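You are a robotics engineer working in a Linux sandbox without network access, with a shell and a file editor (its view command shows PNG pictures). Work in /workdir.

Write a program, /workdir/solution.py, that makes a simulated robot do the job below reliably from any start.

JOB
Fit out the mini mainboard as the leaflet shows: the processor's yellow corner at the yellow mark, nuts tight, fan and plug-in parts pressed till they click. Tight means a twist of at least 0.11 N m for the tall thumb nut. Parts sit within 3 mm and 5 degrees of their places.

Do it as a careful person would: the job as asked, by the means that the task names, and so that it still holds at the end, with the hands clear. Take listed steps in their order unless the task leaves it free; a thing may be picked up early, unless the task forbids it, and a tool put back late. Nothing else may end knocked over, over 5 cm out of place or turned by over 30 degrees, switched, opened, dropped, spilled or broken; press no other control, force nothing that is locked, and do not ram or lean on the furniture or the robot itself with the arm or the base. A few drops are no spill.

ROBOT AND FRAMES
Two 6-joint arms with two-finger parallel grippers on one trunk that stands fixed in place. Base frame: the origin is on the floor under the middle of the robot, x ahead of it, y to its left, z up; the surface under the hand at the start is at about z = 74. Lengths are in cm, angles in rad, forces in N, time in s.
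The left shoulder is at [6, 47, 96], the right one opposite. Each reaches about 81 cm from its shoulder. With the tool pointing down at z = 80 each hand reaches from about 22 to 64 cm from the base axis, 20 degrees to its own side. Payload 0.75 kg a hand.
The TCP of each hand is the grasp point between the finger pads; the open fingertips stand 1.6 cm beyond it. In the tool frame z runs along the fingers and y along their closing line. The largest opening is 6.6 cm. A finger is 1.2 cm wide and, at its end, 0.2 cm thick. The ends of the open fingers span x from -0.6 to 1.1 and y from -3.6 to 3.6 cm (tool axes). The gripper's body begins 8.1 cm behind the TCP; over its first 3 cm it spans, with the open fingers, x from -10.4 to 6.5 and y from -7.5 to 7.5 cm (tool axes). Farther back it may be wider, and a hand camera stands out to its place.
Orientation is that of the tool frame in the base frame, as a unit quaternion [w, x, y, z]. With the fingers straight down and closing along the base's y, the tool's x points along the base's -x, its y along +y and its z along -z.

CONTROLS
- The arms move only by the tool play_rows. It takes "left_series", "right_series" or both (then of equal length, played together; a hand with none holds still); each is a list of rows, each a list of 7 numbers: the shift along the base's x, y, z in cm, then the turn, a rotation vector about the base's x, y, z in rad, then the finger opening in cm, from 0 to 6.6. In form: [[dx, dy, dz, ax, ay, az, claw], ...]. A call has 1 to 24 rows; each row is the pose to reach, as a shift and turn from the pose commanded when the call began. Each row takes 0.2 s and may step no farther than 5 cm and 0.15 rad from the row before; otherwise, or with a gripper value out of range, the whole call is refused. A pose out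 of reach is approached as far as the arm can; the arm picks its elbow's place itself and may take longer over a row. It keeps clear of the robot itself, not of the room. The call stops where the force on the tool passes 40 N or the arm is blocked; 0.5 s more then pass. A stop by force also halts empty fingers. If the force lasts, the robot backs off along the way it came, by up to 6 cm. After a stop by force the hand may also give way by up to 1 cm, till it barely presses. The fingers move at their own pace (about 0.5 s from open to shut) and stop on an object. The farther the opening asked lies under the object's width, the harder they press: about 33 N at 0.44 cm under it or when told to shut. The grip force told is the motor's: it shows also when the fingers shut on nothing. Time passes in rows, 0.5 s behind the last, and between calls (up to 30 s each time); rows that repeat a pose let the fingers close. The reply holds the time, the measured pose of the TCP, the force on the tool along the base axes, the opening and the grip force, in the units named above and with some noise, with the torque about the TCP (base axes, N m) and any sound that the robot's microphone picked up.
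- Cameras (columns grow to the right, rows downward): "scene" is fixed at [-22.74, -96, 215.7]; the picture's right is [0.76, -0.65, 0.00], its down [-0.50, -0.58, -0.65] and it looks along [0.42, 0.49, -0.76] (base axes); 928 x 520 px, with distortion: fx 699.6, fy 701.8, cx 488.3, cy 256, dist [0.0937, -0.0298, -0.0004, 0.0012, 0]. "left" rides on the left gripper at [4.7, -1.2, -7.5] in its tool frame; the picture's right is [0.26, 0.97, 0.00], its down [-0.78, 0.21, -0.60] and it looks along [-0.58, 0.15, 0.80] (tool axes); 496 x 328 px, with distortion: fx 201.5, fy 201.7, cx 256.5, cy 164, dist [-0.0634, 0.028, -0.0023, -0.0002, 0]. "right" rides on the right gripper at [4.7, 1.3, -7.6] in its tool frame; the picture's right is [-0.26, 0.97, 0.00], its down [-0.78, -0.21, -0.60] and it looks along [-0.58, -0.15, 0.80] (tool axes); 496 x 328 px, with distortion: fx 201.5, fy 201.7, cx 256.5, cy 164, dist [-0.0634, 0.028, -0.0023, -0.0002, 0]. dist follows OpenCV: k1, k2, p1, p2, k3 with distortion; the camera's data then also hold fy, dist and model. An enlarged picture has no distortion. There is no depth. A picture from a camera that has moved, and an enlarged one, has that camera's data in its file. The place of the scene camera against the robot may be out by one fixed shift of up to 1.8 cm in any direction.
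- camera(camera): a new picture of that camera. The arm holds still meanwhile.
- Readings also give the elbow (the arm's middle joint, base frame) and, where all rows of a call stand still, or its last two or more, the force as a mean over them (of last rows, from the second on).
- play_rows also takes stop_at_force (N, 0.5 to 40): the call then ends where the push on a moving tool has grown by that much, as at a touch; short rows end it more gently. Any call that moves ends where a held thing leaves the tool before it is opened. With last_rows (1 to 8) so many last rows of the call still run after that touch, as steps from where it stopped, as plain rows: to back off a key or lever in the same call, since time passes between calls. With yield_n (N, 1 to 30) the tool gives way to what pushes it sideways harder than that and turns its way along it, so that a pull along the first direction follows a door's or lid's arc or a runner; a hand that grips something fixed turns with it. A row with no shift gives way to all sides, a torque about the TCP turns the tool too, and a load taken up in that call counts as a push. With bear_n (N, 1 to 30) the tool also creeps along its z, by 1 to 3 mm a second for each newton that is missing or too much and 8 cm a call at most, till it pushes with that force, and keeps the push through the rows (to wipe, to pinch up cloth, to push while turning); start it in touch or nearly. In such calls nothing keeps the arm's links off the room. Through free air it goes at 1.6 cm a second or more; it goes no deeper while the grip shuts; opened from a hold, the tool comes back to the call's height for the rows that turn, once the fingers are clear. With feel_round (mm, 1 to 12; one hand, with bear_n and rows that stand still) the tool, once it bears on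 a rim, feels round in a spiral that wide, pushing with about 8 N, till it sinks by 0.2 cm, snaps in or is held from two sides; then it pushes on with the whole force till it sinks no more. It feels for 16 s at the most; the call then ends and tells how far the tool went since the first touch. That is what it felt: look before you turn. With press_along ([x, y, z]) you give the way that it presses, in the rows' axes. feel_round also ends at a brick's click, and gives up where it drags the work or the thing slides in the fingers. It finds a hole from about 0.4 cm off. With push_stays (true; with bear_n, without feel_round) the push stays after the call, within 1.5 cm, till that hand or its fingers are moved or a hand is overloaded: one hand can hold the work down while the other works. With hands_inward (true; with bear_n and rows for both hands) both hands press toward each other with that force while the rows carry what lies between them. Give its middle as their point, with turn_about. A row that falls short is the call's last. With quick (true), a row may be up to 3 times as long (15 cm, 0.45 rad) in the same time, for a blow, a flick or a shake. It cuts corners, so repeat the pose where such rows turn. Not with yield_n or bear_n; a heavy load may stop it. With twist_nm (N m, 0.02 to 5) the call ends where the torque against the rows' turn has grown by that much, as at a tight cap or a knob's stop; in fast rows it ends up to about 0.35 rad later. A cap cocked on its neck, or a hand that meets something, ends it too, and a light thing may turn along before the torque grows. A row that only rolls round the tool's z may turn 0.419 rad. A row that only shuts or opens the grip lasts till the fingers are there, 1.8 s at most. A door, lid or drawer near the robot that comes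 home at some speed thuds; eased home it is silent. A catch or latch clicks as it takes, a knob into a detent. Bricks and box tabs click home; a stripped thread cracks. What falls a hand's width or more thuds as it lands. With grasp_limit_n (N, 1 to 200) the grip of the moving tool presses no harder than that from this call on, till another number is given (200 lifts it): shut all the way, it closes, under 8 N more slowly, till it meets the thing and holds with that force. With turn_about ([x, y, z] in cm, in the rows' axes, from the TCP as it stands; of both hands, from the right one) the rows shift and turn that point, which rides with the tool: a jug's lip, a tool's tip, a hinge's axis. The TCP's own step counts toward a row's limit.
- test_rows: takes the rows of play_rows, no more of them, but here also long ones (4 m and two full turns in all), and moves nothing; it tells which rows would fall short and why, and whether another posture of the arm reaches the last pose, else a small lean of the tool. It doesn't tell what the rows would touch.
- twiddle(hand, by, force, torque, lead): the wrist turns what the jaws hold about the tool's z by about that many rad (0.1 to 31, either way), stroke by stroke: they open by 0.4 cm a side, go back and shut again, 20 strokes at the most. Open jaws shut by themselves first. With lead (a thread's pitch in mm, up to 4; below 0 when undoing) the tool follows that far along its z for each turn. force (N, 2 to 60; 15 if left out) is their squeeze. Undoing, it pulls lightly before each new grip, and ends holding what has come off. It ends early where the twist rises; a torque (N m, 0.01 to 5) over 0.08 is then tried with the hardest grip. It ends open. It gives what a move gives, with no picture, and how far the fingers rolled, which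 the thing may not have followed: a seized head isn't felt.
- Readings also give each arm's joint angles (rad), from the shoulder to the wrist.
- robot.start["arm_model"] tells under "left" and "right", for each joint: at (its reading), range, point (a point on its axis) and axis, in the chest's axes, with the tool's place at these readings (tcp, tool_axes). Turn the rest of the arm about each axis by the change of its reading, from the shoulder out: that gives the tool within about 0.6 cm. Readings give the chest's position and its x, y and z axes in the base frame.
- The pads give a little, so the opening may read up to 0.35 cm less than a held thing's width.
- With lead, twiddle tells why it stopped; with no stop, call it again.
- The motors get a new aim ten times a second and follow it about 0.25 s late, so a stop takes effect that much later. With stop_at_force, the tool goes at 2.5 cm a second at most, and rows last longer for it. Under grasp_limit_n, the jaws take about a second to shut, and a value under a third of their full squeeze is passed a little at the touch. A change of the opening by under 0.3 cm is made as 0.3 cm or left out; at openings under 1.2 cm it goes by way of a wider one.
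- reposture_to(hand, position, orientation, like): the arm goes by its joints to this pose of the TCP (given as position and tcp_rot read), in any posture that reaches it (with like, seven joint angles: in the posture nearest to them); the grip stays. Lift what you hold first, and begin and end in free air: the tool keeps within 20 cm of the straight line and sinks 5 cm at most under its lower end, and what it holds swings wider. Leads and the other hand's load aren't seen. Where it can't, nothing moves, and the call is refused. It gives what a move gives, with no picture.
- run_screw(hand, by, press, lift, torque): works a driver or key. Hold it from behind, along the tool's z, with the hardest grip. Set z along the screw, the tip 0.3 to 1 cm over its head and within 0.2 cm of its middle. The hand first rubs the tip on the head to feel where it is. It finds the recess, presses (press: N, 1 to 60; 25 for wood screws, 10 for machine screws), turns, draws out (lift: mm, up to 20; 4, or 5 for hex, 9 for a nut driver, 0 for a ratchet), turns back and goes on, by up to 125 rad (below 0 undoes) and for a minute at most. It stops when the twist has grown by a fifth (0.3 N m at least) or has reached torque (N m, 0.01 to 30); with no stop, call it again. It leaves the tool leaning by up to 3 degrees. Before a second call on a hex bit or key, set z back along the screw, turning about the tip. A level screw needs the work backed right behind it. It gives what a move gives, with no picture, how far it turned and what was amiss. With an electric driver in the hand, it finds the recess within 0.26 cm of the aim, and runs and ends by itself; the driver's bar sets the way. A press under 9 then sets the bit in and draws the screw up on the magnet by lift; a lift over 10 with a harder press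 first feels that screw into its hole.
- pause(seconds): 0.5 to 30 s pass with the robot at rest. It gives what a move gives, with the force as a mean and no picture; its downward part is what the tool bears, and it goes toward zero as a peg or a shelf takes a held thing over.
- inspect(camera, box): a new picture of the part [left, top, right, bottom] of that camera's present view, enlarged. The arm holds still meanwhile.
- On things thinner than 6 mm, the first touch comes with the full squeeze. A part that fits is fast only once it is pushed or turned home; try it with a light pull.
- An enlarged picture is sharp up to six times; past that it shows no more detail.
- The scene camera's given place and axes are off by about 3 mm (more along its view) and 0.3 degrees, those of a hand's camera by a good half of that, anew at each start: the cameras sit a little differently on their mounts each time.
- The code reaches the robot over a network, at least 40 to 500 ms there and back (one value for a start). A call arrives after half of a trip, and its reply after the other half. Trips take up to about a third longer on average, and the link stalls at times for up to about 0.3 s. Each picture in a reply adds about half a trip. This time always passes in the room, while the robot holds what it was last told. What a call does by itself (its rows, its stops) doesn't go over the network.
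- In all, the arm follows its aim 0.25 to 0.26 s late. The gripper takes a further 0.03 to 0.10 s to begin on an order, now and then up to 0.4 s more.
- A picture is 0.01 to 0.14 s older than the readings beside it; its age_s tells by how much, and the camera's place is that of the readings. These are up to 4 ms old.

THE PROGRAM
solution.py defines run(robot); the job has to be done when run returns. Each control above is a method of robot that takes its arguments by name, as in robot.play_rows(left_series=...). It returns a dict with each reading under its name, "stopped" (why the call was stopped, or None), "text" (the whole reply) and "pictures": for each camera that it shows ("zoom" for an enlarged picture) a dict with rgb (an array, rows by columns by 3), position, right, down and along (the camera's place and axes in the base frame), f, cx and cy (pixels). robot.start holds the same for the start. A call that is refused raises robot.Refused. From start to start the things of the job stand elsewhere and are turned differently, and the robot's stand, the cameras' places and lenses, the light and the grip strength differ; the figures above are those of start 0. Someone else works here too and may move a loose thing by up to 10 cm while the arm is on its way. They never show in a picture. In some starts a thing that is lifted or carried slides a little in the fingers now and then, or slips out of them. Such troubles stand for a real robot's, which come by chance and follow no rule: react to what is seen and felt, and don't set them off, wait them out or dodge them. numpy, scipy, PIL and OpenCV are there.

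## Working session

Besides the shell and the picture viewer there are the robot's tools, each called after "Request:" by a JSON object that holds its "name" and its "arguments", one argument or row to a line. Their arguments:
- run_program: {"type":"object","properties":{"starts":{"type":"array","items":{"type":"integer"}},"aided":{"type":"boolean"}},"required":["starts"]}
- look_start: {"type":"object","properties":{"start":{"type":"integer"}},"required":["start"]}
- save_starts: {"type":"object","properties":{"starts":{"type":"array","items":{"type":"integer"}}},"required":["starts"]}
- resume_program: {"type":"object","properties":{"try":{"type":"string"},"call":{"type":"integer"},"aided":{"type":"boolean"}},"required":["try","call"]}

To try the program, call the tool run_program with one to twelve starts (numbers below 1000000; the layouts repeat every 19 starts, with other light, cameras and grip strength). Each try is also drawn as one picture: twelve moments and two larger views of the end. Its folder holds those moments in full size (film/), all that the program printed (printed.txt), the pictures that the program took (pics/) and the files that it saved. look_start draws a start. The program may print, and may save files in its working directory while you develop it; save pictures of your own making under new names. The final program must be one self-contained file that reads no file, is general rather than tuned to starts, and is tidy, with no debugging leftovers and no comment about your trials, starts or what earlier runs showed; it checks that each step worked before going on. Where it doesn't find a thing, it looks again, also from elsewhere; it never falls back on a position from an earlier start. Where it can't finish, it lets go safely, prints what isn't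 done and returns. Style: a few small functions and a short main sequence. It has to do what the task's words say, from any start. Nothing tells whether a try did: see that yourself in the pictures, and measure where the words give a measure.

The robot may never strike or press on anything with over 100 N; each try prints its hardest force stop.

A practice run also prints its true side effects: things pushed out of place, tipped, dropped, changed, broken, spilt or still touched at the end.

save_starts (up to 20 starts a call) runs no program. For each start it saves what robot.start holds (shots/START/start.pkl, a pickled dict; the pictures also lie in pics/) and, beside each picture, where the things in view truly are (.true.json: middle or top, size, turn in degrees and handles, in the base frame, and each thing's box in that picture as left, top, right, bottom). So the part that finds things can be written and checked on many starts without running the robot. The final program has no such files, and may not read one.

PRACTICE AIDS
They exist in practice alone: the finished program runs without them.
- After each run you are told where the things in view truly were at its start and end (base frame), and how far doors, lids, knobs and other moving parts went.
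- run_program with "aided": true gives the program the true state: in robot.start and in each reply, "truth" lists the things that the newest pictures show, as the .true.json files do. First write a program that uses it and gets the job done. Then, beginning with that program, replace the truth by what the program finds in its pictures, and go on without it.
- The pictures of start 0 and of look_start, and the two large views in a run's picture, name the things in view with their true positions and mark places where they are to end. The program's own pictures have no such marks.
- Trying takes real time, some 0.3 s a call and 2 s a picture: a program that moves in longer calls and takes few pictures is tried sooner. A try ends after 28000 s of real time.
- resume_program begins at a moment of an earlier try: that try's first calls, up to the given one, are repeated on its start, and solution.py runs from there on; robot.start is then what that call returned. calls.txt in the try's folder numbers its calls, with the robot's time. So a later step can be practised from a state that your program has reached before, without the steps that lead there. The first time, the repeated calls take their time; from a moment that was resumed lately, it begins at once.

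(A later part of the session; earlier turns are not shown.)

Request:
{"name": "run_program", "arguments": {
  "starts": [57,58,59,60,61,62,63,64,65,66,67,69],
  "aided": true
}}

```text
start 57: the program ran to its end; ended at 1225 s after 1107 calls; force stops 0; side effects: none; picture: runs/052_start57/film.png
truly, at the start (base frame, cm): green mainboard middle [45.4, -2.4, 76.0], turned -87.0 degrees; processor middle [36.8, 12.5, 75.7], turned -75.0 degrees; low cooler middle [48.9, 21.4, 75.5], turned 1.0 degrees; orange spacer middle [52.4, 13.3, 74.6], turned 4.0 degrees; orange spacer middle [44.5, 14.1, 74.6], turned 160.0 degrees; orange spacer middle [50.1, 31.3, 74.6], turned -96.0 degrees; orange spacer middle [52.1, 34.7, 74.6], turned -126.0 degrees; tall thumb nut middle [58.9, -12.7, 75.0], turned -123.0 degrees; tall thumb nut middle [50.6, -18.7, 75.0], turned -22.0 degrees; tall thumb nut middle [54.3, -30.1, 75.3], turned -173.0 degrees; tall thumb nut middle [70.3, -39.2, 75.0], turned 154.0 degrees; red memory module middle [40.1, -20.2, 76.2], turned -93.0 degrees; red memory module middle [39.9, -24.4, 76.2], turned -93.0 degrees; small fan middle [36.4, 24.2, 74.6], turned -43.0 degrees; blue drive middle [39.4, -34.9, 74.6], turned -149.0 degrees; gold heat sink middle [50.4, -34.9, 74.8], turned -109.0 degrees
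truly, at the end (base frame, cm): green mainboard middle [44.0, -2.7, 76.0], turned -92.0 degrees; processor middle [36.8, 12.5, 75.7], turned -75.0 degrees; low cooler middle [48.9, 21.4, 75.5], turned 1.0 degrees; orange spacer middle [52.4, 13.3, 74.6], turned 4.0 degrees; orange spacer middle [44.5, 14.1, 74.6], turned 160.0 degrees; orange spacer middle [52.1, 34.7, 74.6], turned -126.0 degrees; tall thumb nut middle [58.9, -12.7, 75.0], turned -123.0 degrees; tall thumb nut middle [50.6, -18.7, 75.0], turned -22.0 degrees; tall thumb nut middle [54.3, -30.1, 75.3], turned -173.0 degrees; tall thumb nut middle [70.3, -39.2, 75.0], turned 154.0 degrees; red memory module middle [40.1, -22.1, 75.1], turned 86.0 degrees; red memory module middle [40.0, -24.4, 76.2], turned -93.0 degrees; small fan middle [36.4, 24.2, 74.6], turned -43.0 degrees; blue drive middle [39.4, -34.9, 74.6], turned -149.0 degrees; gold heat sink middle [50.4, -34.9, 74.8], turned -109.0 degrees; purple radio module middle [54.9, -42.5, 74.7], turned 101.0 degrees
The board is fitted out.
setbacks ["the memory didn't go in", "the memory didn't go in", "the memory didn't go in", "the memory didn't go in", "the memory didn't go in", "the memory didn't go in", "the memory didn't go in", "the memory didn't go in"] gave up ['memory', 'memory'] calls 1107 min 27

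start 58: the program ran to its end; ended at 1262 s after 1053 calls; force stops 0; side effects: none; picture: runs/052_start58/film.png
truly, at the start (base frame, cm): green mainboard middle [42.7, 7.2, 76.0], turned 1.0 degrees; processor middle [42.9, 22.3, 75.7], turned -107.0 degrees; low cooler middle [48.1, 32.6, 75.5], turned 84.0 degrees; orange spacer middle [30.2, 26.0, 74.6], turned 93.0 degrees; orange spacer middle [60.4, 39.0, 74.6], turned -14.0 degrees; orange spacer middle [30.0, 33.5, 74.6], turned -79.0 degrees; orange spacer middle [29.4, 21.7, 74.6], turned 93.0 degrees; tall thumb nut middle [46.4, -8.4, 75.0], turned 53.0 degrees; tall thumb nut middle [50.0, -16.4, 75.8], turned -71.0 degrees; tall thumb nut middle [57.6, -20.0, 75.0], turned 8.0 degrees; tall thumb nut middle [62.9, -26.3, 75.0], turned 103.0 degrees; red memory module middle [35.7, -5.9, 76.2], turned -101.0 degrees; red memory module middle [34.9, -10.0, 76.2], turned -101.0 degrees; small fan middle [36.1, 32.1, 74.6], turned -101.0 degrees; blue drive middle [42.3, -20.2, 74.6], turned -128.0 degrees; gold heat sink middle [32.9, -21.8, 74.8], turned -123.0 degrees
truly, at the end (base frame, cm): green mainboard middle [42.9, 8.4, 76.0], turned 6.0 degrees; processor middle [42.9, 22.3, 75.7], turned -107.0 degrees; low cooler middle [48.1, 32.6, 75.5], turned 84.0 degrees; orange spacer middle [30.2, 26.0, 74.6], turned 93.0 degrees; orange spacer middle [60.4, 39.0, 74.6], turned -14.0 degrees; orange spacer middle [30.0, 33.5, 74.6], turned -79.0 degrees; orange spacer middle [29.4, 21.7, 74.6], turned 93.0 degrees; tall thumb nut middle [46.4, -8.4, 75.0], turned 53.0 degrees; tall thumb nut middle [50.0, -16.4, 75.8], turned -71.0 degrees; tall thumb nut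 middle [62.9, -26.3, 75.0], turned 103.0 degrees; red memory module middle [36.3, -3.9, 74.8], turned 80.0 degrees; red memory module middle [35.5, -8.4, 75.1], turned 79.0 degrees; small fan middle [36.1, 32.1, 74.6], turned -101.0 degrees; blue drive middle [42.3, -20.2, 74.6], turned -128.0 degrees; gold heat sink middle [32.9, -21.8, 74.8], turned -123.0 degrees; purple radio module middle [51.6, -30.9, 74.7], turned 67.0 degrees
The board is fitted out.
setbacks ["the memory didn't go in", "the memory didn't go in", "the memory didn't go in", "the memory didn't go in", 'no way was found to take the memory', "the memory didn't go in", "the memory didn't go in", "the memory didn't go in"] gave up ['memory', 'memory'] calls 1053 min 28

start 59: the program ran to its end; ended at 673 s after 540 calls; force stops 0; side effects: none; picture: runs/052_start59/film.png
truly, at the start (base frame, cm): green mainboard middle [52.6, 6.0, 76.0], turned -93.0 degrees; processor middle [43.0, 26.4, 75.7], turned -65.0 degrees; low cooler middle [53.2, 22.2, 75.5], turned -86.0 degrees; orange spacer middle [44.6, 32.3, 74.6], turned 66.0 degrees; orange spacer middle [66.5, 36.1, 74.6], turned 152.0 degrees; orange spacer middle [42.9, 41.9, 74.6], turned 2.0 degrees; orange spacer middle [40.1, 5.7, 74.6], turned -154.0 degrees; tall thumb nut middle [59.2, -7.9, 75.3], turned 165.0 degrees; tall thumb nut middle [61.2, -12.1, 76.4], turned -90.0 degrees; tall thumb nut middle [55.4, -16.9, 75.0], turned 53.0 degrees; tall thumb nut middle [56.9, -32.7, 75.0], turned 44.0 degrees; red memory module middle [47.7, -6.9, 76.2], turned -90.0 degrees; red memory module middle [47.7, -11.1, 76.2], turned -90.0 degrees; small fan middle [52.0, 34.0, 74.6], turned 107.0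 degrees; blue drive middle [46.3, -23.6, 74.6], turned -2.0 degrees; gold heat sink middle [43.8, 19.8, 74.8], turned 152.0 degrees
truly, at the end (base frame, cm): green mainboard middle [52.5, 6.2, 76.0], turned -94.0 degrees; processor middle [43.0, 26.4, 75.7], turned -65.0 degrees; low cooler middle [53.2, 22.2, 75.5], turned -86.0 degrees; orange spacer middle [44.6, 32.3, 74.6], turned 66.0 degrees; orange spacer middle [66.5, 36.1, 74.6], turned 152.0 degrees; orange spacer middle [42.9, 41.9, 74.6], turned 2.0 degrees; orange spacer middle [40.1, 5.7, 74.6], turned -154.0 degrees; tall thumb nut middle [59.2, -7.9, 75.3], turned 165.0 degrees; tall thumb nut middle [61.2, -12.1, 76.4], turned -90.0 degrees; tall thumb nut middle [55.4, -16.9, 75.0], turned 53.0 degrees; tall thumb nut middle [56.9, -32.7, 75.0], turned 44.0 degrees; red memory module middle [53.3, 0.7, 76.4], turned 76.0 degrees; red memory module middle [48.1, -12.8, 74.9], turned 91.0 degrees; small fan middle [52.0, 34.0, 74.6], turned 107.0 degrees; blue drive middle [46.3, -23.6, 74.6], turned -2.0 degrees; gold heat sink middle [43.8, 19.8, 74.8], turned 152.0 degrees
The board is fitted out.
setbacks ["the memory doesn't sit on its seat", 'no way was found to take the memory', "the memory didn't get to its place over ", "the memory didn't go in", 'no way was found to take the memory', 'no way was found to take the memory', 'no way was found to take the memory', 'no way was found to take the memory'] gave up ['memory', 'memory'] calls 540 min 15

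start 60: the program ran to its end; ended at 1221 s after 1142 calls; force stops 0; side effects: none; picture: runs/052_start60/film.png
truly, at the start (base frame, cm): green mainboard middle [37.5, -0.7, 76.0], turned -84.0 degrees; processor middle [31.1, 18.0, 75.7], turned -71.0 degrees; low cooler middle [41.1, 16.9, 75.5], turned -9.0 degrees; orange spacer middle [24.9, 1.3, 74.6], turned -104.0 degrees; orange spacer middle [24.1, 10.8, 74.6], turned -150.0 degrees; orange spacer middle [31.9, 24.6, 74.6], turned -136.0 degrees; orange spacer middle [29.9, 28.7, 74.6], turned -167.0 degrees; tall thumb nut middle [43.4, -16.9, 75.0], turned -93.0 degrees; tall thumb nut middle [46.2, -22.1, 76.4], turned -90.0 degrees; tall thumb nut middle [52.0, -28.8, 75.0], turned 164.0 degrees; tall thumb nut middle [57.8, -34.0, 75.0], turned 10.0 degrees; red memory module middle [32.8, -16.2, 76.2], turned -86.0 degrees; red memory module middle [33.0, -20.3, 76.2], turned -86.0 degrees; small fan middle [41.8, 27.0, 74.6], turned -61.0 degrees; blue drive middle [28.2, -37.5, 74.6], turned -7.0 degrees; gold heat sink middle [53.8, -38.9, 74.8], turned -92.0 degrees
truly, at the end (base frame, cm): green mainboard middle [36.2, -1.1, 76.0], turned -89.0 degrees; processor middle [31.1, 18.0, 75.7], turned -71.0 degrees; low cooler middle [41.1, 16.9, 75.5], turned -9.0 degrees; orange spacer middle [24.9, 1.3, 74.6], turned -104.0 degrees; orange spacer middle [24.1, 10.8, 74.6], turned -150.0 degrees; orange spacer middle [31.9, 24.6, 74.6], turned -136.0 degrees; orange spacer middle [29.9, 28.7, 74.6], turned -167.0 degrees; tall thumb nut middle [43.4, -16.9, 75.0], turned -93.0 degrees; tall thumb nut middle [46.2, -22.1, 76.4], turned -90.0 degrees; tall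 thumb nut middle [52.0, -28.8, 75.0], turned 164.0 degrees; tall thumb nut middle [57.8, -34.0, 75.0], turned 10.0 degrees; red memory module middle [33.0, -16.1, 76.2], turned -87.0 degrees; red memory module middle [33.7, -22.2, 74.8], turned 95.0 degrees; small fan middle [41.8, 27.0, 74.6], turned -61.0 degrees; blue drive middle [28.2, -37.5, 74.6], turned -7.0 degrees; gold heat sink middle [53.8, -38.9, 74.8], turned -92.0 degrees
The board is fitted out.
setbacks ["the memory didn't go in", "the memory didn't go in", "the memory didn't go in", "the memory didn't go in", "the memory didn't go in", "the memory didn't go in", "the memory didn't go in", "the memory didn't go in"] gave up ['memory', 'memory'] calls 1142 min 28

start 61: the program ran to its end; ended at 1313 s after 1118 calls; force stops 0; side effects: none; picture: runs/052_start61/film.png
truly, at the start (base frame, cm): green mainboard middle [40.8, 2.9, 76.0], turned -92.0 degrees; processor middle [30.9, 19.0, 75.7], turned -93.0 degrees; low cooler middle [46.3, 20.5, 75.5], turned -86.0 degrees; orange spacer middle [36.5, 41.0, 74.6], turned -29.0 degrees; orange spacer middle [60.6, 30.0, 74.6], turned 125.0 degrees; orange spacer middle [38.3, 16.4, 74.6], turned -101.0 degrees; tall thumb nut middle [46.2, -10.0, 75.0], turned -21.0 degrees; tall thumb nut middle [49.3, -15.5, 75.3], turned 130.0 degrees; tall thumb nut middle [68.8, -22.3, 75.0], turned -33.0 degrees; tall thumb nut middle [50.5, -32.6, 75.0], turned 174.0 degrees; red memory module middle [35.7, -9.8, 76.2], turned -92.0 degrees; red memory module middle [35.6, -14.0, 76.2], turned -92.0 degrees; small fan middle [37.3, 34.9, 74.6], turned -148.0 degrees; blue drive middle [33.8, -25.6, 74.6], turned -75.0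 degrees; gold heat sink middle [28.1, -21.5, 74.8], turned -44.0 degrees; purple radio module middle [59.0, -33.1, 74.7], turned 135.0 degrees
truly, at the end (base frame, cm): green mainboard middle [39.6, 2.7, 76.0], turned -96.0 degrees; processor middle [30.9, 19.0, 75.7], turned -93.0 degrees; low cooler middle [46.3, 20.5, 75.5], turned -86.0 degrees; orange spacer middle [46.1, 35.7, 74.6], turned -87.0 degrees; orange spacer middle [36.5, 41.0, 74.6], turned -29.0 degrees; orange spacer middle [60.6, 30.0, 74.6], turned 125.0 degrees; orange spacer middle [38.3, 16.4, 74.6], turned -101.0 degrees; tall thumb nut middle [46.2, -10.0, 75.0], turned -21.0 degrees; tall thumb nut middle [49.3, -15.5, 75.3], turned 130.0 degrees; tall thumb nut middle [68.8, -22.3, 75.0], turned -33.0 degrees; tall thumb nut middle [50.5, -32.6, 75.0], turned 174.0 degrees; red memory module middle [35.8, -9.6, 76.2], turned -91.0 degrees; red memory module middle [35.6, -13.7, 76.2], turned -91.0 degrees; small fan middle [37.3, 34.9, 74.6], turned -148.0 degrees; blue drive middle [33.8, -25.6, 74.6], turned -75.0 degrees; gold heat sink middle [28.1, -21.5, 74.8], turned -44.0 degrees
The board is fitted out.
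setbacks ["the memory didn't go in", "the memory didn't go in", "the memory didn't go in", "the memory didn't go in", "the memory didn't go in", "the memory didn't go in", "the memory didn't go in", "the memory didn't go in"] gave up ['memory', 'memory'] calls 1118 min 29

start 62: the program ran to its end; ended at 1208 s after 1071 calls; force stops 0; side effects: none; picture: runs/052_start62/film.png
truly, at the start (base frame, cm): green mainboard middle [48.6, -1.4, 76.0], turned -90.0 degrees; processor middle [35.6, 12.4, 75.7], turned -78.0 degrees; low cooler middle [51.6, 15.7, 75.5], turned -86.0 degrees; orange spacer middle [43.4, 18.7, 74.6], turned -144.0 degrees; orange spacer middle [47.7, 29.0, 74.6], turned -48.0 degrees; orange spacer middle [36.9, 23.3, 74.6], turned 134.0 degrees; orange spacer middle [56.8, 32.1, 74.6], turned 65.0 degrees; tall thumb nut middle [56.2, -17.3, 76.4], turned -90.0 degrees; tall thumb nut middle [52.2, -21.2, 75.0], turned 25.0 degrees; tall thumb nut middle [51.6, -26.6, 74.9], turned 146.0 degrees; tall thumb nut middle [52.5, -32.1, 75.0], turned 122.0 degrees; red memory module middle [41.6, -19.4, 76.2], turned -79.0 degrees; red memory module middle [42.4, -23.6, 76.2], turned -79.0 degrees; small fan middle [48.2, 35.8, 74.6], turned 42.0 degrees; blue drive middle [38.9, -39.3, 74.6], turned -115.0 degrees; gold heat sink middle [65.3, -30.6, 74.8], turned 19.0 degrees
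truly, at the end (base frame, cm): green mainboard middle [47.9, -1.7, 76.0], turned -93.0 degrees; processor middle [35.6, 12.4, 75.7], turned -78.0 degrees; low cooler middle [51.6, 15.7, 75.5], turned -86.0 degrees; orange spacer middle [43.4, 18.7, 74.6], turned -144.0 degrees; orange spacer middle [47.7, 29.0, 74.6], turned -48.0 degrees; orange spacer middle [36.9, 23.3, 74.6], turned 134.0 degrees; orange spacer middle [56.8, 32.1, 74.6], turned 65.0 degrees; tall thumb nut middle [56.2, -17.3, 76.4], turned -90.0 degrees; tall thumb nut middle [52.2, -21.2, 75.0], turned 25.0 degrees; tall thumb nut middle [51.6, -26.6, 74.9], turned 146.0 degrees; tall thumb nut middle [52.5, -32.1, 75.0], turned 122.0 degrees; red memory module middle [41.9, -19.6, 76.2], turned -80.0 degrees; red memory module middle [48.7, -5.9, 76.3], turned -93.0 degrees; small fan middle [48.2, 35.8, 74.6], turned 42.0 degrees; blue drive middle [38.9, -39.3, 74.6], turned -115.0 degrees; gold heat sink middle [65.3, -30.6, 74.8], turned 19.0 degrees
The board is fitted out.
setbacks ["the memory doesn't sit on its seat", "the memory didn't go in", "the memory didn't get to its place over ", "the memory didn't get to its place over ", "the memory didn't go in", "the memory didn't go in", "the memory didn't go in", "the memory didn't go in"] gave up ['memory', 'memory'] calls 1071 min 27

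start 63: the program ran to its end; ended at 900 s after 728 calls; force stops 0; side effects: none; picture: runs/052_start63/film.png
truly, at the start (base frame, cm): green mainboard middle [42.4, 6.1, 76.0], turned -94.0 degrees; processor middle [30.5, 26.1, 75.7], turned -111.0 degrees; low cooler middle [43.1, 27.9, 75.5], turned -80.0 degrees; orange spacer middle [31.9, 33.1, 74.6], turned -101.0 degrees; orange spacer middle [29.3, 16.6, 74.6], turned 94.0 degrees; orange spacer middle [33.5, 36.7, 74.6], turned 11.0 degrees; tall thumb nut middle [47.5, -7.8, 75.0], turned -124.0 degrees; tall thumb nut middle [46.1, -14.7, 75.0], turned 95.0 degrees; tall thumb nut middle [45.4, -23.0, 75.0], turned 167.0 degrees; tall thumb nut middle [40.1, -34.4, 75.0], turned -163.0 degrees; red memory module middle [37.7, -6.9, 76.2], turned -90.0 degrees; red memory module middle [37.7, -11.1, 76.2], turned -90.0 degrees; small fan middle [32.4, 42.1, 74.6], turned 11.0 degrees; blue drive middle [35.5, -24.6, 74.6], turned -107.0 degrees; gold heat sink middle [30.6, -17.4, 74.8], turned 171.0 degrees; purple radio module middle [51.0, -28.0, 74.7], turned 55.0 degrees
truly, at the end (base frame, cm): green mainboard middle [42.0, 5.8, 76.0], turned -96.0 degrees; processor middle [30.5, 26.1, 75.7], turned -111.0 degrees; low cooler middle [43.1, 27.9, 75.5], turned -80.0 degrees; orange spacer middle [31.9, 33.1, 74.6], turned -101.0 degrees; orange spacer middle [51.4, 45.8, 74.6], turned 52.0 degrees; orange spacer middle [29.3, 16.6, 74.6], turned 94.0 degrees; orange spacer middle [33.5, 36.7, 74.6], turned 11.0 degrees; tall thumb nut middle [47.5, -7.8, 75.0], turned -124.0 degrees; tall thumb nut middle [46.1, -14.7, 75.0], turned 95.0 degrees; tall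 thumb nut middle [45.4, -23.0, 75.0], turned 167.0 degrees; tall thumb nut middle [40.1, -34.4, 75.0], turned -163.0 degrees; red memory module middle [37.7, -8.8, 75.1], turned 90.0 degrees; red memory module middle [41.8, -3.8, 74.9], turned 84.0 degrees; small fan middle [32.4, 42.1, 74.6], turned 11.0 degrees; blue drive middle [35.5, -24.6, 74.6], turned -107.0 degrees; gold heat sink middle [30.6, -17.4, 74.8], turned 171.0 degrees
The board is fitted out.
setbacks ["the memory didn't go in", "the memory didn't go in", 'the right arm was stopped: stopped in ro', "the memory didn't go in", "the memory wasn't gripped as planned", 'no way was found to take the memory', "the memory isn't where it was seen", 'no way was found to take the memory'] gave up ['memory', 'memory'] calls 728 min 20

start 64: the program ran to its end; ended at 1088 s after 782 calls; force stops 0; side effects: none; picture: runs/052_start64/film.png
truly, at the start (base frame, cm): green mainboard middle [34.7, 5.3, 76.0], turned 0.0 degrees; processor middle [33.5, 20.9, 75.7], turned -104.0 degrees; low cooler middle [44.1, 21.6, 75.5], turned -74.0 degrees; orange spacer middle [50.9, 11.7, 74.6], turned 175.0 degrees; orange spacer middle [28.1, 33.0, 74.6], turned 13.0 degrees; orange spacer middle [48.4, 40.4, 74.6], turned 50.0 degrees; orange spacer middle [36.5, 32.9, 74.6], turned 144.0 degrees; tall thumb nut middle [51.4, -1.6, 75.0], turned -172.0 degrees; tall thumb nut middle [47.4, -6.5, 75.0], turned -80.0 degrees; tall thumb nut middle [62.9, -19.3, 75.0], turned -134.0 degrees; tall thumb nut middle [68.7, -19.3, 75.0], turned 82.0 degrees; red memory module middle [36.0, -9.4, 76.2], turned -85.0 degrees; red memory module middle [36.4, -13.6, 76.2], turned -85.0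 degrees; small fan middle [49.9, 48.1, 74.6], turned -72.0 degrees; blue drive middle [65.1, -29.6, 74.6], turned -37.0 degrees; gold heat sink middle [52.2, -29.8, 74.8], turned 160.0 degrees
truly, at the end (base frame, cm): green mainboard middle [34.8, 5.0, 76.0], turned -1.0 degrees; processor middle [33.5, 20.9, 75.7], turned -104.0 degrees; low cooler middle [44.1, 21.6, 75.5], turned -74.0 degrees; orange spacer middle [50.9, 11.7, 74.6], turned 175.0 degrees; orange spacer middle [28.1, 33.0, 74.6], turned 13.0 degrees; orange spacer middle [48.4, 40.4, 74.6], turned 50.0 degrees; orange spacer middle [36.5, 32.9, 74.6], turned 144.0 degrees; tall thumb nut middle [51.4, -1.6, 75.0], turned -172.0 degrees; tall thumb nut middle [47.4, -6.5, 75.0], turned -80.0 degrees; tall thumb nut middle [62.9, -19.3, 75.0], turned -134.0 degrees; tall thumb nut middle [68.7, -19.3, 75.0], turned 82.0 degrees; red memory module middle [36.4, -11.1, 75.1], turned 96.0 degrees; red memory module middle [36.7, -15.3, 74.8], turned 96.0 degrees; small fan middle [49.9, 48.1, 74.6], turned -72.0 degrees; blue drive middle [65.1, -29.6, 74.6], turned -37.0 degrees; gold heat sink middle [52.2, -29.8, 74.8], turned 160.0 degrees
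The board is fitted out.
setbacks ["the memory didn't get to its place over ", "the memory wasn't gripped as planned", "the memory isn't where it was seen", "the memory didn't get to its place over ", "the memory didn't go in", "the memory didn't go in", "the memory didn't get to its place over ", 'no way was found to take the memory'] gave up ['memory', 'memory'] calls 782 min 22

start 65: the program ran to its end; ended at 1624 s after 1203 calls; force stops 0; side effects: none; picture: runs/052_start65/film.png
truly, at the start (base frame, cm): green mainboard middle [46.0, 1.0, 76.0], turned -90.0 degrees; processor middle [36.3, 15.3, 75.7], turned -80.0 degrees; low cooler middle [39.1, 39.2, 75.5], turned 22.0 degrees; orange spacer middle [33.4, 1.2, 74.6], turned -109.0 degrees; orange spacer middle [52.7, 15.9, 74.6], turned 119.0 degrees; orange spacer middle [49.3, 16.3, 74.6], turned -116.0 degrees; orange spacer middle [64.3, 32.6, 74.6], turned -122.0 degrees; tall thumb nut middle [52.5, -16.3, 75.0], turned -114.0 degrees; tall thumb nut middle [55.0, -26.8, 75.8], turned -20.0 degrees; tall thumb nut middle [41.4, -23.5, 75.0], turned 141.0 degrees; tall thumb nut middle [63.1, -36.1, 75.0], turned -178.0 degrees; red memory module middle [42.7, -11.9, 76.2], turned -90.0 degrees; red memory module middle [42.7, -16.1, 76.2], turned -90.0 degrees; small fan middle [39.6, 24.9, 74.6], turned 80.0 degrees; blue drive middle [69.6, -25.2, 74.6], turned -123.0 degrees; gold heat sink middle [36.2, -20.8, 74.8], turned 23.0 degrees
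truly, at the end (base frame, cm): green mainboard middle [45.1, 0.8, 76.0], turned -93.0 degrees; processor middle [36.3, 15.3, 75.7], turned -80.0 degrees; low cooler middle [39.1, 39.2, 75.5], turned 22.0 degrees; orange spacer middle [33.4, 1.2, 74.6], turned -109.0 degrees; orange spacer middle [52.7, 15.9, 74.6], turned 119.0 degrees; orange spacer middle [49.3, 16.3, 74.6], turned -116.0 degrees; orange spacer middle [64.3, 32.6, 74.6], turned -122.0 degrees; tall thumb nut middle [52.5, -16.3, 75.0], turned -114.0 degrees; tall thumb nut middle [55.0, -26.8, 75.8], turned -20.0 degrees; tall thumb nut middle [41.4, -23.5, 75.0], turned 141.0 degrees; tall thumb nut middle [63.1, -36.1, 75.0], turned -178.0 degrees; red memory module middle [42.7, -11.7, 76.2], turned -90.0 degrees; red memory module middle [43.2, -15.9, 76.2], turned -90.0 degrees; small fan middle [39.6, 24.9, 74.6], turned 80.0 degrees; blue drive middle [69.6, -25.2, 74.6], turned -123.0 degrees; gold heat sink middle [36.2, -20.8, 74.8], turned 23.0 degrees
The board is fitted out.
setbacks ["the memory didn't go in", "the memory didn't go in", "the memory didn't go in", "the memory didn't go in", "the memory didn't go in", "the memory didn't go in", "the memory didn't go in", "the memory didn't go in"] gave up ['memory', 'memory'] calls 1203 min 32

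start 66: the program ran to its end; ended at 996 s after 984 calls; force stops 0; side effects: none; picture: runs/052_start66/film.png
truly, at the start (base frame, cm): green mainboard middle [47.7, 3.3, 76.0], turned -91.0 degrees; processor middle [36.4, 17.0, 75.7], turned -91.0 degrees; low cooler middle [47.5, 21.5, 75.5], turned -93.0 degrees; orange spacer middle [33.7, 27.1, 74.6], turned -10.0 degrees; orange spacer middle [43.8, 30.2, 74.6], turned 173.0 degrees; orange spacer middle [37.5, 41.1, 74.6], turned 44.0 degrees; orange spacer middle [57.4, 16.0, 74.6], turned -144.0 degrees; tall thumb nut middle [50.1, -11.0, 75.0], turned -54.0 degrees; tall thumb nut middle [56.6, -19.7, 76.4], turned -93.0 degrees; tall thumb nut middle [53.5, -23.8, 75.2], turned 152.0 degrees; tall thumb nut middle [64.5, -28.9, 75.0], turned 133.0 degrees; red memory module middle [39.3, -15.1, 76.2], turned -92.0 degrees; red memory module middle [39.2, -19.3, 76.2], turned -92.0 degrees; small fan middle [53.7, 32.8, 74.6], turned -49.0 degrees; blue drive middle [43.3, -30.1, 74.6], turned -107.0 degrees; gold heat sink middle [34.1, 3.1, 74.8], turned 43.0 degrees
truly, at the end (base frame, cm): green mainboard middle [46.8, 3.0, 76.0], turned -95.0 degrees; processor middle [36.4, 17.0, 75.7], turned -91.0 degrees; low cooler middle [47.5, 21.5, 75.5], turned -93.0 degrees; orange spacer middle [33.7, 27.1, 74.6], turned -10.0 degrees; orange spacer middle [43.8, 30.2, 74.6], turned 173.0 degrees; orange spacer middle [37.5, 41.1, 74.6], turned 44.0 degrees; orange spacer middle [57.4, 16.0, 74.6], turned -144.0 degrees; tall thumb nut middle [50.1, -11.0, 75.0], turned -54.0 degrees; tall thumb nut middle [56.6, -19.7, 76.4], turned -93.0 degrees; tall thumb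 nut middle [53.5, -23.8, 75.2], turned 152.0 degrees; tall thumb nut middle [64.5, -28.9, 75.0], turned 133.0 degrees; red memory module middle [41.3, -16.6, 75.8], turned -88.0 degrees; red memory module middle [39.6, -18.1, 75.4], turned 92.0 degrees; small fan middle [53.7, 32.8, 74.6], turned -49.0 degrees; blue drive middle [43.3, -30.1, 74.6], turned -107.0 degrees; gold heat sink middle [34.1, 3.1, 74.8], turned 43.0 degrees
The board is fitted out.
setbacks ["the memory didn't go in", "the memory didn't go in", "the memory didn't get to its place over ", "the memory wasn't gripped as planned", "the memory didn't go in", "the memory didn't go in", "the memory didn't go in", "the memory didn't go in"] gave up ['memory', 'memory'] calls 984 min 24

start 67: the program ran to its end; ended at 1429 s after 1121 calls; force stops 0; side effects: none; picture: runs/052_start67/film.png
truly, at the start (base frame, cm): green mainboard middle [35.3, -11.1, 76.0], turned -94.0 degrees; processor middle [28.3, 3.4, 75.7], turned -86.0 degrees; low cooler middle [39.0, 7.1, 75.5], turned -88.0 degrees; orange spacer middle [35.7, 25.6, 74.6], turned 31.0 degrees; orange spacer middle [22.5, -12.3, 74.6], turned -71.0 degrees; orange spacer middle [47.7, -0.9, 74.6], turned -2.0 degrees; orange spacer middle [39.0, 19.3, 74.6], turned 49.0 degrees; tall thumb nut middle [44.9, -23.2, 74.9], turned 101.0 degrees; tall thumb nut middle [43.2, -30.4, 75.2], turned -150.0 degrees; tall thumb nut middle [47.2, -38.4, 75.8], turned 178.0 degrees; tall thumb nut middle [43.8, -46.1, 75.0], turned -27.0 degrees; red memory module middle [33.6, -27.0, 76.2], turned -91.0 degrees; red memory module middle [33.5, -31.2, 76.2], turned -91.0 degrees; small fan middle [27.2, 23.5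, 74.6], turned 82.0 degrees; blue drive middle [26.0, -45.5, 74.6], turned 11.0 degrees; gold heat sink middle [37.9, -49.8, 74.8], turned 39.0 degrees
truly, at the end (base frame, cm): green mainboard middle [33.8, -11.0, 76.0], turned -99.0 degrees; processor middle [28.3, 3.4, 75.7], turned -86.0 degrees; low cooler middle [39.0, 7.1, 75.5], turned -88.0 degrees; orange spacer middle [35.7, 25.6, 74.6], turned 31.0 degrees; orange spacer middle [47.7, -0.9, 74.6], turned -2.0 degrees; orange spacer middle [39.0, 19.3, 74.6], turned 49.0 degrees; tall thumb nut middle [44.9, -23.2, 74.9], turned 101.0 degrees; tall thumb nut middle [43.2, -30.4, 75.2], turned -151.0 degrees; tall thumb nut middle [47.2, -38.4, 75.8], turned 178.0 degrees; tall thumb nut middle [43.8, -46.1, 75.0], turned -27.0 degrees; red memory module middle [33.7, -26.5, 76.2], turned -90.0 degrees; red memory module middle [34.6, -32.4, 74.9], turned 90.0 degrees; small fan middle [27.2, 23.5, 74.6], turned 82.0 degrees; blue drive middle [26.0, -45.5, 74.6], turned 11.0 degrees; gold heat sink middle [37.9, -49.8, 74.8], turned 39.0 degrees; purple radio module middle [38.7, -40.3, 74.7], turned -99.0 degrees
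The board is fitted out.
setbacks ["the memory didn't go in", "the memory didn't go in", "the memory didn't go in", "the memory didn't go in", "the memory didn't go in", "the memory didn't go in", "the memory didn't go in", "the memory didn't go in"] gave up ['memory', 'memory'] calls 1121 min 30

start 69: the program ran to its end; ended at 1057 s after 1059 calls; force stops 0; side effects: none; picture: runs/052_start69/film.png
truly, at the start (base frame, cm): green mainboard middle [44.7, -11.4, 76.0], turned -89.0 degrees; processor middle [42.3, 4.2, 75.7], turned -67.0 degrees; low cooler middle [60.7, 20.1, 75.5], turned -145.0 degrees; orange spacer middle [48.9, 6.6, 74.6], turned 31.0 degrees; orange spacer middle [46.7, 29.6, 74.6], turned 133.0 degrees; orange spacer middle [43.5, 19.2, 74.6], turned -32.0 degrees; orange spacer middle [50.7, 19.1, 74.6], turned 108.0 degrees; tall thumb nut middle [54.9, -27.8, 75.8], turned 36.0 degrees; tall thumb nut middle [56.2, -32.1, 76.4], turned -90.0 degrees; tall thumb nut middle [48.6, -35.1, 75.0], turned 161.0 degrees; tall thumb nut middle [42.8, -44.8, 75.0], turned -77.0 degrees; red memory module middle [43.2, -27.9, 76.2], turned -93.0 degrees; red memory module middle [43.0, -32.1, 76.2], turned -93.0 degrees; small fan middle [44.3, 12.5, 74.6], turned -127.0 degrees; blue drive middle [66.3, -41.6, 74.6], turned -10.0 degrees; gold heat sink middle [42.4, -37.8, 74.8], turned 135.0 degrees
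truly, at the end (base frame, cm): green mainboard middle [43.4, -11.6, 76.0], turned -94.0 degrees; processor middle [42.3, 4.2, 75.7], turned -67.0 degrees; low cooler middle [60.7, 20.1, 75.5], turned -145.0 degrees; orange spacer middle [48.9, 6.6, 74.6], turned 31.0 degrees; orange spacer middle [46.7, 29.6, 74.6], turned 133.0 degrees; orange spacer middle [43.5, 19.2, 74.6], turned -32.0 degrees; orange spacer middle [50.7, 19.1, 74.6], turned 108.0 degrees; tall thumb nut middle [56.2, -32.1, 76.4], turned -90.0 degrees; tall thumb nut middle [42.8, -44.8, 75.0], turned -77.0 degrees; red memory module middle [43.2, -27.9, 76.2], turned -92.0 degrees; red memory module middle [43.1, -32.1, 76.2], turned -93.0 degrees; small fan middle [44.3, 12.5, 74.6], turned -127.0 degrees; blue drive middle [66.3, -41.6, 74.6], turned -10.0 degrees; gold heat sink middle [42.4, -37.8, 74.8], turned 135.0 degrees; purple radio module middle [34.5, -23.9, 74.7], turned -156.0 degrees; purple keycap middle [32.0, 44.6, 74.5], turned -90.0 degrees
The board is fitted out.
setbacks ["the memory didn't go in", "the memory didn't go in", "the memory didn't go in", "the memory didn't go in", "the memory didn't go in", "the memory didn't go in", "the memory didn't go in", "the memory didn't go in"] gave up ['memory', 'memory'] calls 1059 min 25
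```

```bash
cd /workdir; cat lg.sh; grep -n "insert" runs/052_start69/log.txt | head -3; awk '/insert/{f=1} f' runs/052_start69/log.txt | head -70 | cut -c1-200
```

```text
#!/bin/bash
# lg.sh TAG FROM TO : compact log
f=$(ls -d /workdir/runs/*$1 | tail -1)/log.txt
awk -v a=$2 -v b=$3 '{n=substr($1,2)+0; if(n>=a && n<=b) print}' $f | grep -v -E "${4:-register|identify|travel| = review| = hover|yellowness}" | sed -E 's/ [0-9]+s\]/]/; s/, / /g; s/-0\.0([] ])/0\1/g; s/ +/ /g' | cut -c1-170
96:[123 148s] insert right memory <45.71 -16.52 75.50 y91 t0>
228:[230 241s]  !! insert Setback the memory didn't go in
236:[237 255s] insert right memory <45.44 -16.60 75.50 y90 t0>
[123 148s] insert right memory <45.71 -16.52 75.50 y91 t0>
[124 150s]  travel right <45.97 -16.55 85.49 y-179 t3> -> None
[125 154s]  travel left <32.18 1.62 94.79 y122 t34> -> None
[126 154s]  fit#38 register board [126] share 0.89 moved [-0.02, -0.33, 0.18] [0.1, -0.4, -0.2]
[127 154s]  fit#39 register board [127] share 0.91 moved [0.01, 0.28, -0.23] [-0.0, 0.2, 0.2]
[127 154s]  line_up right <5.00 0.80 1.50 y180 t0> 1.610 True
[129 156s]   fit#40 register board [129] share 0.87 moved [-0.11, 0.19, -0.0] [0.0, 0.0, 0.1]
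[132 156s]   fit#41 register board [132, 130] share 0.86 moved [0.09, -0.13, 0.03] [-0.0, -0.3, -0.2]
[132 156s]   fit#42 register board [129, 131] share 0.86 moved [0.06, -0.07, -0.09] [-0.1, 0.2, -0.1]
[132 156s]   fit#43 fit_about memory [130, 131] share 0.66 moved [0.1, 0.04, -0.05] [-0.3, -0.2, 0.8]
[132 156s]   fit#44 fit_about memory [130, 131] share 0.62 moved [0.11, 0.02, 0.51] [0.1, -0.0, 0.7]
[132 156s]   fit#45 fit_about memory [130, 131] share 0.64 moved [0.68, 0.06, -0.04] [-0.1, -0.3, 0.6]
[132 156s]   fit#46 fit_about memory [130, 131] share 0.69 moved [-0.48, 0.03, -0.06] [-0.3, -0.1, 0.9]
[132 156s]   fit#47 fit_about memory [130, 131] share 0.45 moved [-0.06, 0.02, -0.05] [-0.2, -0.2, 0.9]
[132 156s]   fit#48 fit_about memory [130, 131] share 0.40 moved [-0.06, 0.04, -0.06] [-0.1, -0.1, 0.7]
[132 156s]   fit#49 fit_about memory [130, 131] share 0.39 moved [0.1, 0.02, -0.04] [-0.3, -0.2, 0.9]
[132 156s]   fit#50 fit_about memory [130, 131] share 0.36 moved [-0.05, 0.05, -0.07] [-0.0, -0.1, 0.6]
[132 156s]   fit#51 fit_about memory [130, 131] share 0.35 moved [0.07, 0.02, -0.04] [-0.3, -0.2, 0.9]
[132 156s]   fit#52 fit_about memory [130, 131] share 0.38 moved [-0.06, 0.06, -0.06] [-0.1, 0.1, 0.4]
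[132 156s]   fit#53 fit_about memory [130, 131] share 0.35 moved [0.21, 0.02, -0.03] [-0.6, -0.3, 1.1]
[132 156s]   fit#54 fit_about memory [130, 131] share 0.34 moved [-0.16, 0.05, -0.07] [-0.0, 0.2, 0.3]
[132 156s]   fit#55 fit_about memory [130, 131] share 0.30 moved [0.17, 0.01, -0.04] [-0.2, -0.2, 0.8]
[132 156s]   fit#56 fit_about memory [130, 131] share 0.33 moved [-0.08, 0.06, -0.06] [0.1, 0.1, -0.0]
[135 162s]  settle right <45.43 -16.61 80.44 y180 t1> 0.150 -> [-0.019, -0.015, 0.001]
[136 163s]  peck right <45.21 -16.50 75.87 y90 t3> 0.070 <-0.00 -6.65 -0.00 y0 t0> -> [0.065, -0.01, 0.289]
[138 166s]  push [3.0, 0.026, -5.999] moved [-0.07, -0.02, -0.12] read [-2.9, -0.1, 2.1] 
[139 167s]  push [3.0, 0.026, -8.999] moved [0.0, -0.03, -0.06] read [-3.8, -1.0, 4.7] 
[139 167s]  tuck right <45.65 -16.50 75.51 y90 t0> 0.070 -> None
[139 167s]  sunk_in right <5.00 0.80 1.50 y180 t0>
[140 168s]   push [-0.0, -0.0, -10.0] moved [-0.0, 0.0, -0.04] read [1.1, 0.0, 7.5] 
[141 170s]   push [-0.0, -0.0, -3.0] moved [-0.01, -0.0, 0.02] read [-1.1, 0.0, 2.3] 
[142 170s]   fit#57 register board [142] share 0.88 moved [0.0, -0.03, 0.0] [-0.0, -0.0, -0.1]
[145 170s]   fit#58 register board [145, 143] share 0.81 moved [-0.02, -0.02, -0.0] [0.0, 0.2, 0.1]
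[145 170s]   fit#59 register board [142, 144] share 0.86 moved [0.07, -0.07, -0.09] [-0.1, 0.1, -0.1]
[145 170s]   fit#60 fit_about memory [143, 144] share 0.64 moved [-0.01, 0.01, -0.01] [-0.0, 0.1, -0.1]
[145 170s]   misplacement () <45.64 -16.54 75.48 y90 t0> <45.62 -16.51 75.99 y91 t3> -> (0.069 0.883)
[145 170s]   = sunk_in False
[145 170s]  line_up right <5.00 0.80 1.50 y180 t0> 1.610 False
[147 172s]   fit#61 register board [147] share 0.87 moved [0.0, 0.0, -0.0] [-0.0, -0.0, 0.0]
[150 172s]   fit#62 register board [150, 148] share 0.86 moved [-0.02, 0.01, -0.01] [-0.1, -0.2, 0.0]
[150 172s]   fit#63 register board [147, 149] share 0.86 moved [0.06, -0.07, -0.09] [-0.1, 0.2, -0.1]
[150 172s]   fit#64 fit_about memory [148, 149] share 0.79 moved [0.04, 0.01, 0.03] [-0.7, -0.1, 0.2]
[151 175s]  settle right <45.40 -16.64 80.40 y180 t1> 0.150 -> [0.126, 0.008, 0.06]
[154 180s]  peck right <45.18 -16.52 75.86 y90 t3> 0.052 <-0.00 -6.65 -0.00 y0 t0> -> [0.088, 0.039, 0.315]
[156 183s]  push [3.0, 0.026, -6.0] moved [0.0, 0.02, -0.05] read [-1.2, 0.8, 3.4] 
[157 184s]  push [3.0, 0.026, -9.0] moved [-0.01, -0.0, -0.05] read [-4.1, -1.2, 6.3] 
[157 184s]  tuck right <45.62 -16.52 75.49 y90 t0> 0.052 -> None
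[157 184s]  sunk_in right <5.00 0.80 1.50 y180 t0>
[158 185s]   push [-0.0, -0.0, -10.0] moved [0.0, -0.0, 0.01] read [0.1, -1.1, 7.3] 
[159 186s]   push [-0.0, -0.0, -3.0] moved [0.01, -0.02, 0.08] read [-1.5, -2.5, 0.3] 
[160 186s]   fit#65 register board [160] share 0.86 moved [-0.04, -0.02, 0.0] [0.0, 0.0, -0.1]
[163 186s]   fit#66 register board [163, 161] share 0.82 moved [0.02, -0.02, 0.01] [0.1, 0.2, 0.0]
[163 186s]   fit#67 register board [160, 162] share 0.86 moved [0.06, -0.07, -0.09] [-0.1, 0.1, -0.1]
[163 186s]   fit#68 fit_about memory [161, 162] share 0.72 moved [0.0, -0.01, 0.01] [0.6, -0.1, -0.2]
[163 186s]   misplacement () <45.59 -16.57 75.48 y90 t0> <45.58 -16.52 76.10 y90 t4> -> (0.047 1.085)
[163 186s]   = sunk_in False
[163 186s]  line_up right <5.00 0.80 1.50 y180 t0> 1.610 False
[165 189s]   fit#69 register board [165] share 0.86 moved [0.0, 0.02, -0.0] [-0.0, -0.0, 0.0]
[168 189s]   fit#70 register board [168, 166] share 0.87 moved [-0.02, 0.03, -0.03] [-0.0, -0.4, -0.1]
[168 189s]   fit#71 register board [165, 167] share 0.86 moved [0.06, -0.07, -0.09] [-0.1, 0.2, -0.1]
[168 189s]   fit#72 fit_about memory [166, 167] share 0.73 moved [0.03, 0.02, 0.01] [-0.5, -0.3, 0.1]
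[169 191s]  settle right <45.30 -16.61 80.38 y179 t1> 0.150 -> [0.05, -0.002, 0.117]
[170 193s]  peck right <45.10 -16.50 75.85 y90 t3> 0.045 <-0.00 -6.65 -0.00 y0 t0> -> [0.152, 0.036, 0.326]
[172 196s]  push [3.0, 0.014, -5.997] moved [0.01, 0.01, -0.01] read [-2.9, -0.2, 3.8] 
[173 197s]  push [3.0, 0.014, -8.997] moved [-0.02, -0.02, -0.1] read [-2.7, -1.9, 5.4] 
[173 197s]  tuck right <45.54 -16.50 75.48 y90 t1> 0.045 -> None
[173 197s]  sunk_in right <5.00 0.80 1.50 y180 t0>
[174 198s]   push [-0.0, -0.0, -10.0] moved [-0.0, 0.0, -0.03] read [0.7, -0.5, 7.3] 
[175 199s]   push [-0.0, -0.0, -3.0] moved [0.0, -0.01, 0.03] read [-1.3, 0.1, 0.9] 
[176 199s]   fit#73 register board [176] share 0.88 moved [-0.03, -0.02, 0.0] [0.0, -0.0, -0.1]
```

```bash
cd /workdir; cat mt.py
```

```text
# mt.py start from to name : truth of a thing in the board frame per call
exec(open('/workdir/rv.py').read().split("if __name__")[0])
import os
def track(r,a,b,name,near=None):
    B=None; last=None
    for l in r['log']:
        T=l[3].get('truth') or []; bb=[t for t in T if 'mainboard' in t['name']]
        if bb: B=true_pose(bb[0]); by=bb[0]['yaw']
        m=[t for t in T if name in t['name'] and 'rest' not in t['name']]
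        if a<=l[0]<=b and m:
            m=min(m,key=lambda t:np.linalg.norm(apply(inv(B),np.array(t['centre']))[:2]-(near or (0,0))))
            side=next((k[:-7] for k in l[2] if k.endswith('_series')),None)
            s=f"{apply(inv(B),np.array(m['centre'])).round(2).tolist()} {np.round(np.array(m['foot_top_z'])-74,1).tolist()} y{m['yaw']-by:.0f}"
            if side or s!=last: print('  ',l[0],s,*( [l[3][side+'_force'],l[3][side+'_width']] if side else []))
            last=s
if __name__=='__main__' and sys.argv[0].endswith('mt.py'): track(rec(f"{os.environ.get('RUN','050')}_start{sys.argv[1]}"),int(sys.argv[2]),int(sys.argv[3]),sys.argv[4],tuple(map(float,sys.argv[5:7])) or None)
```

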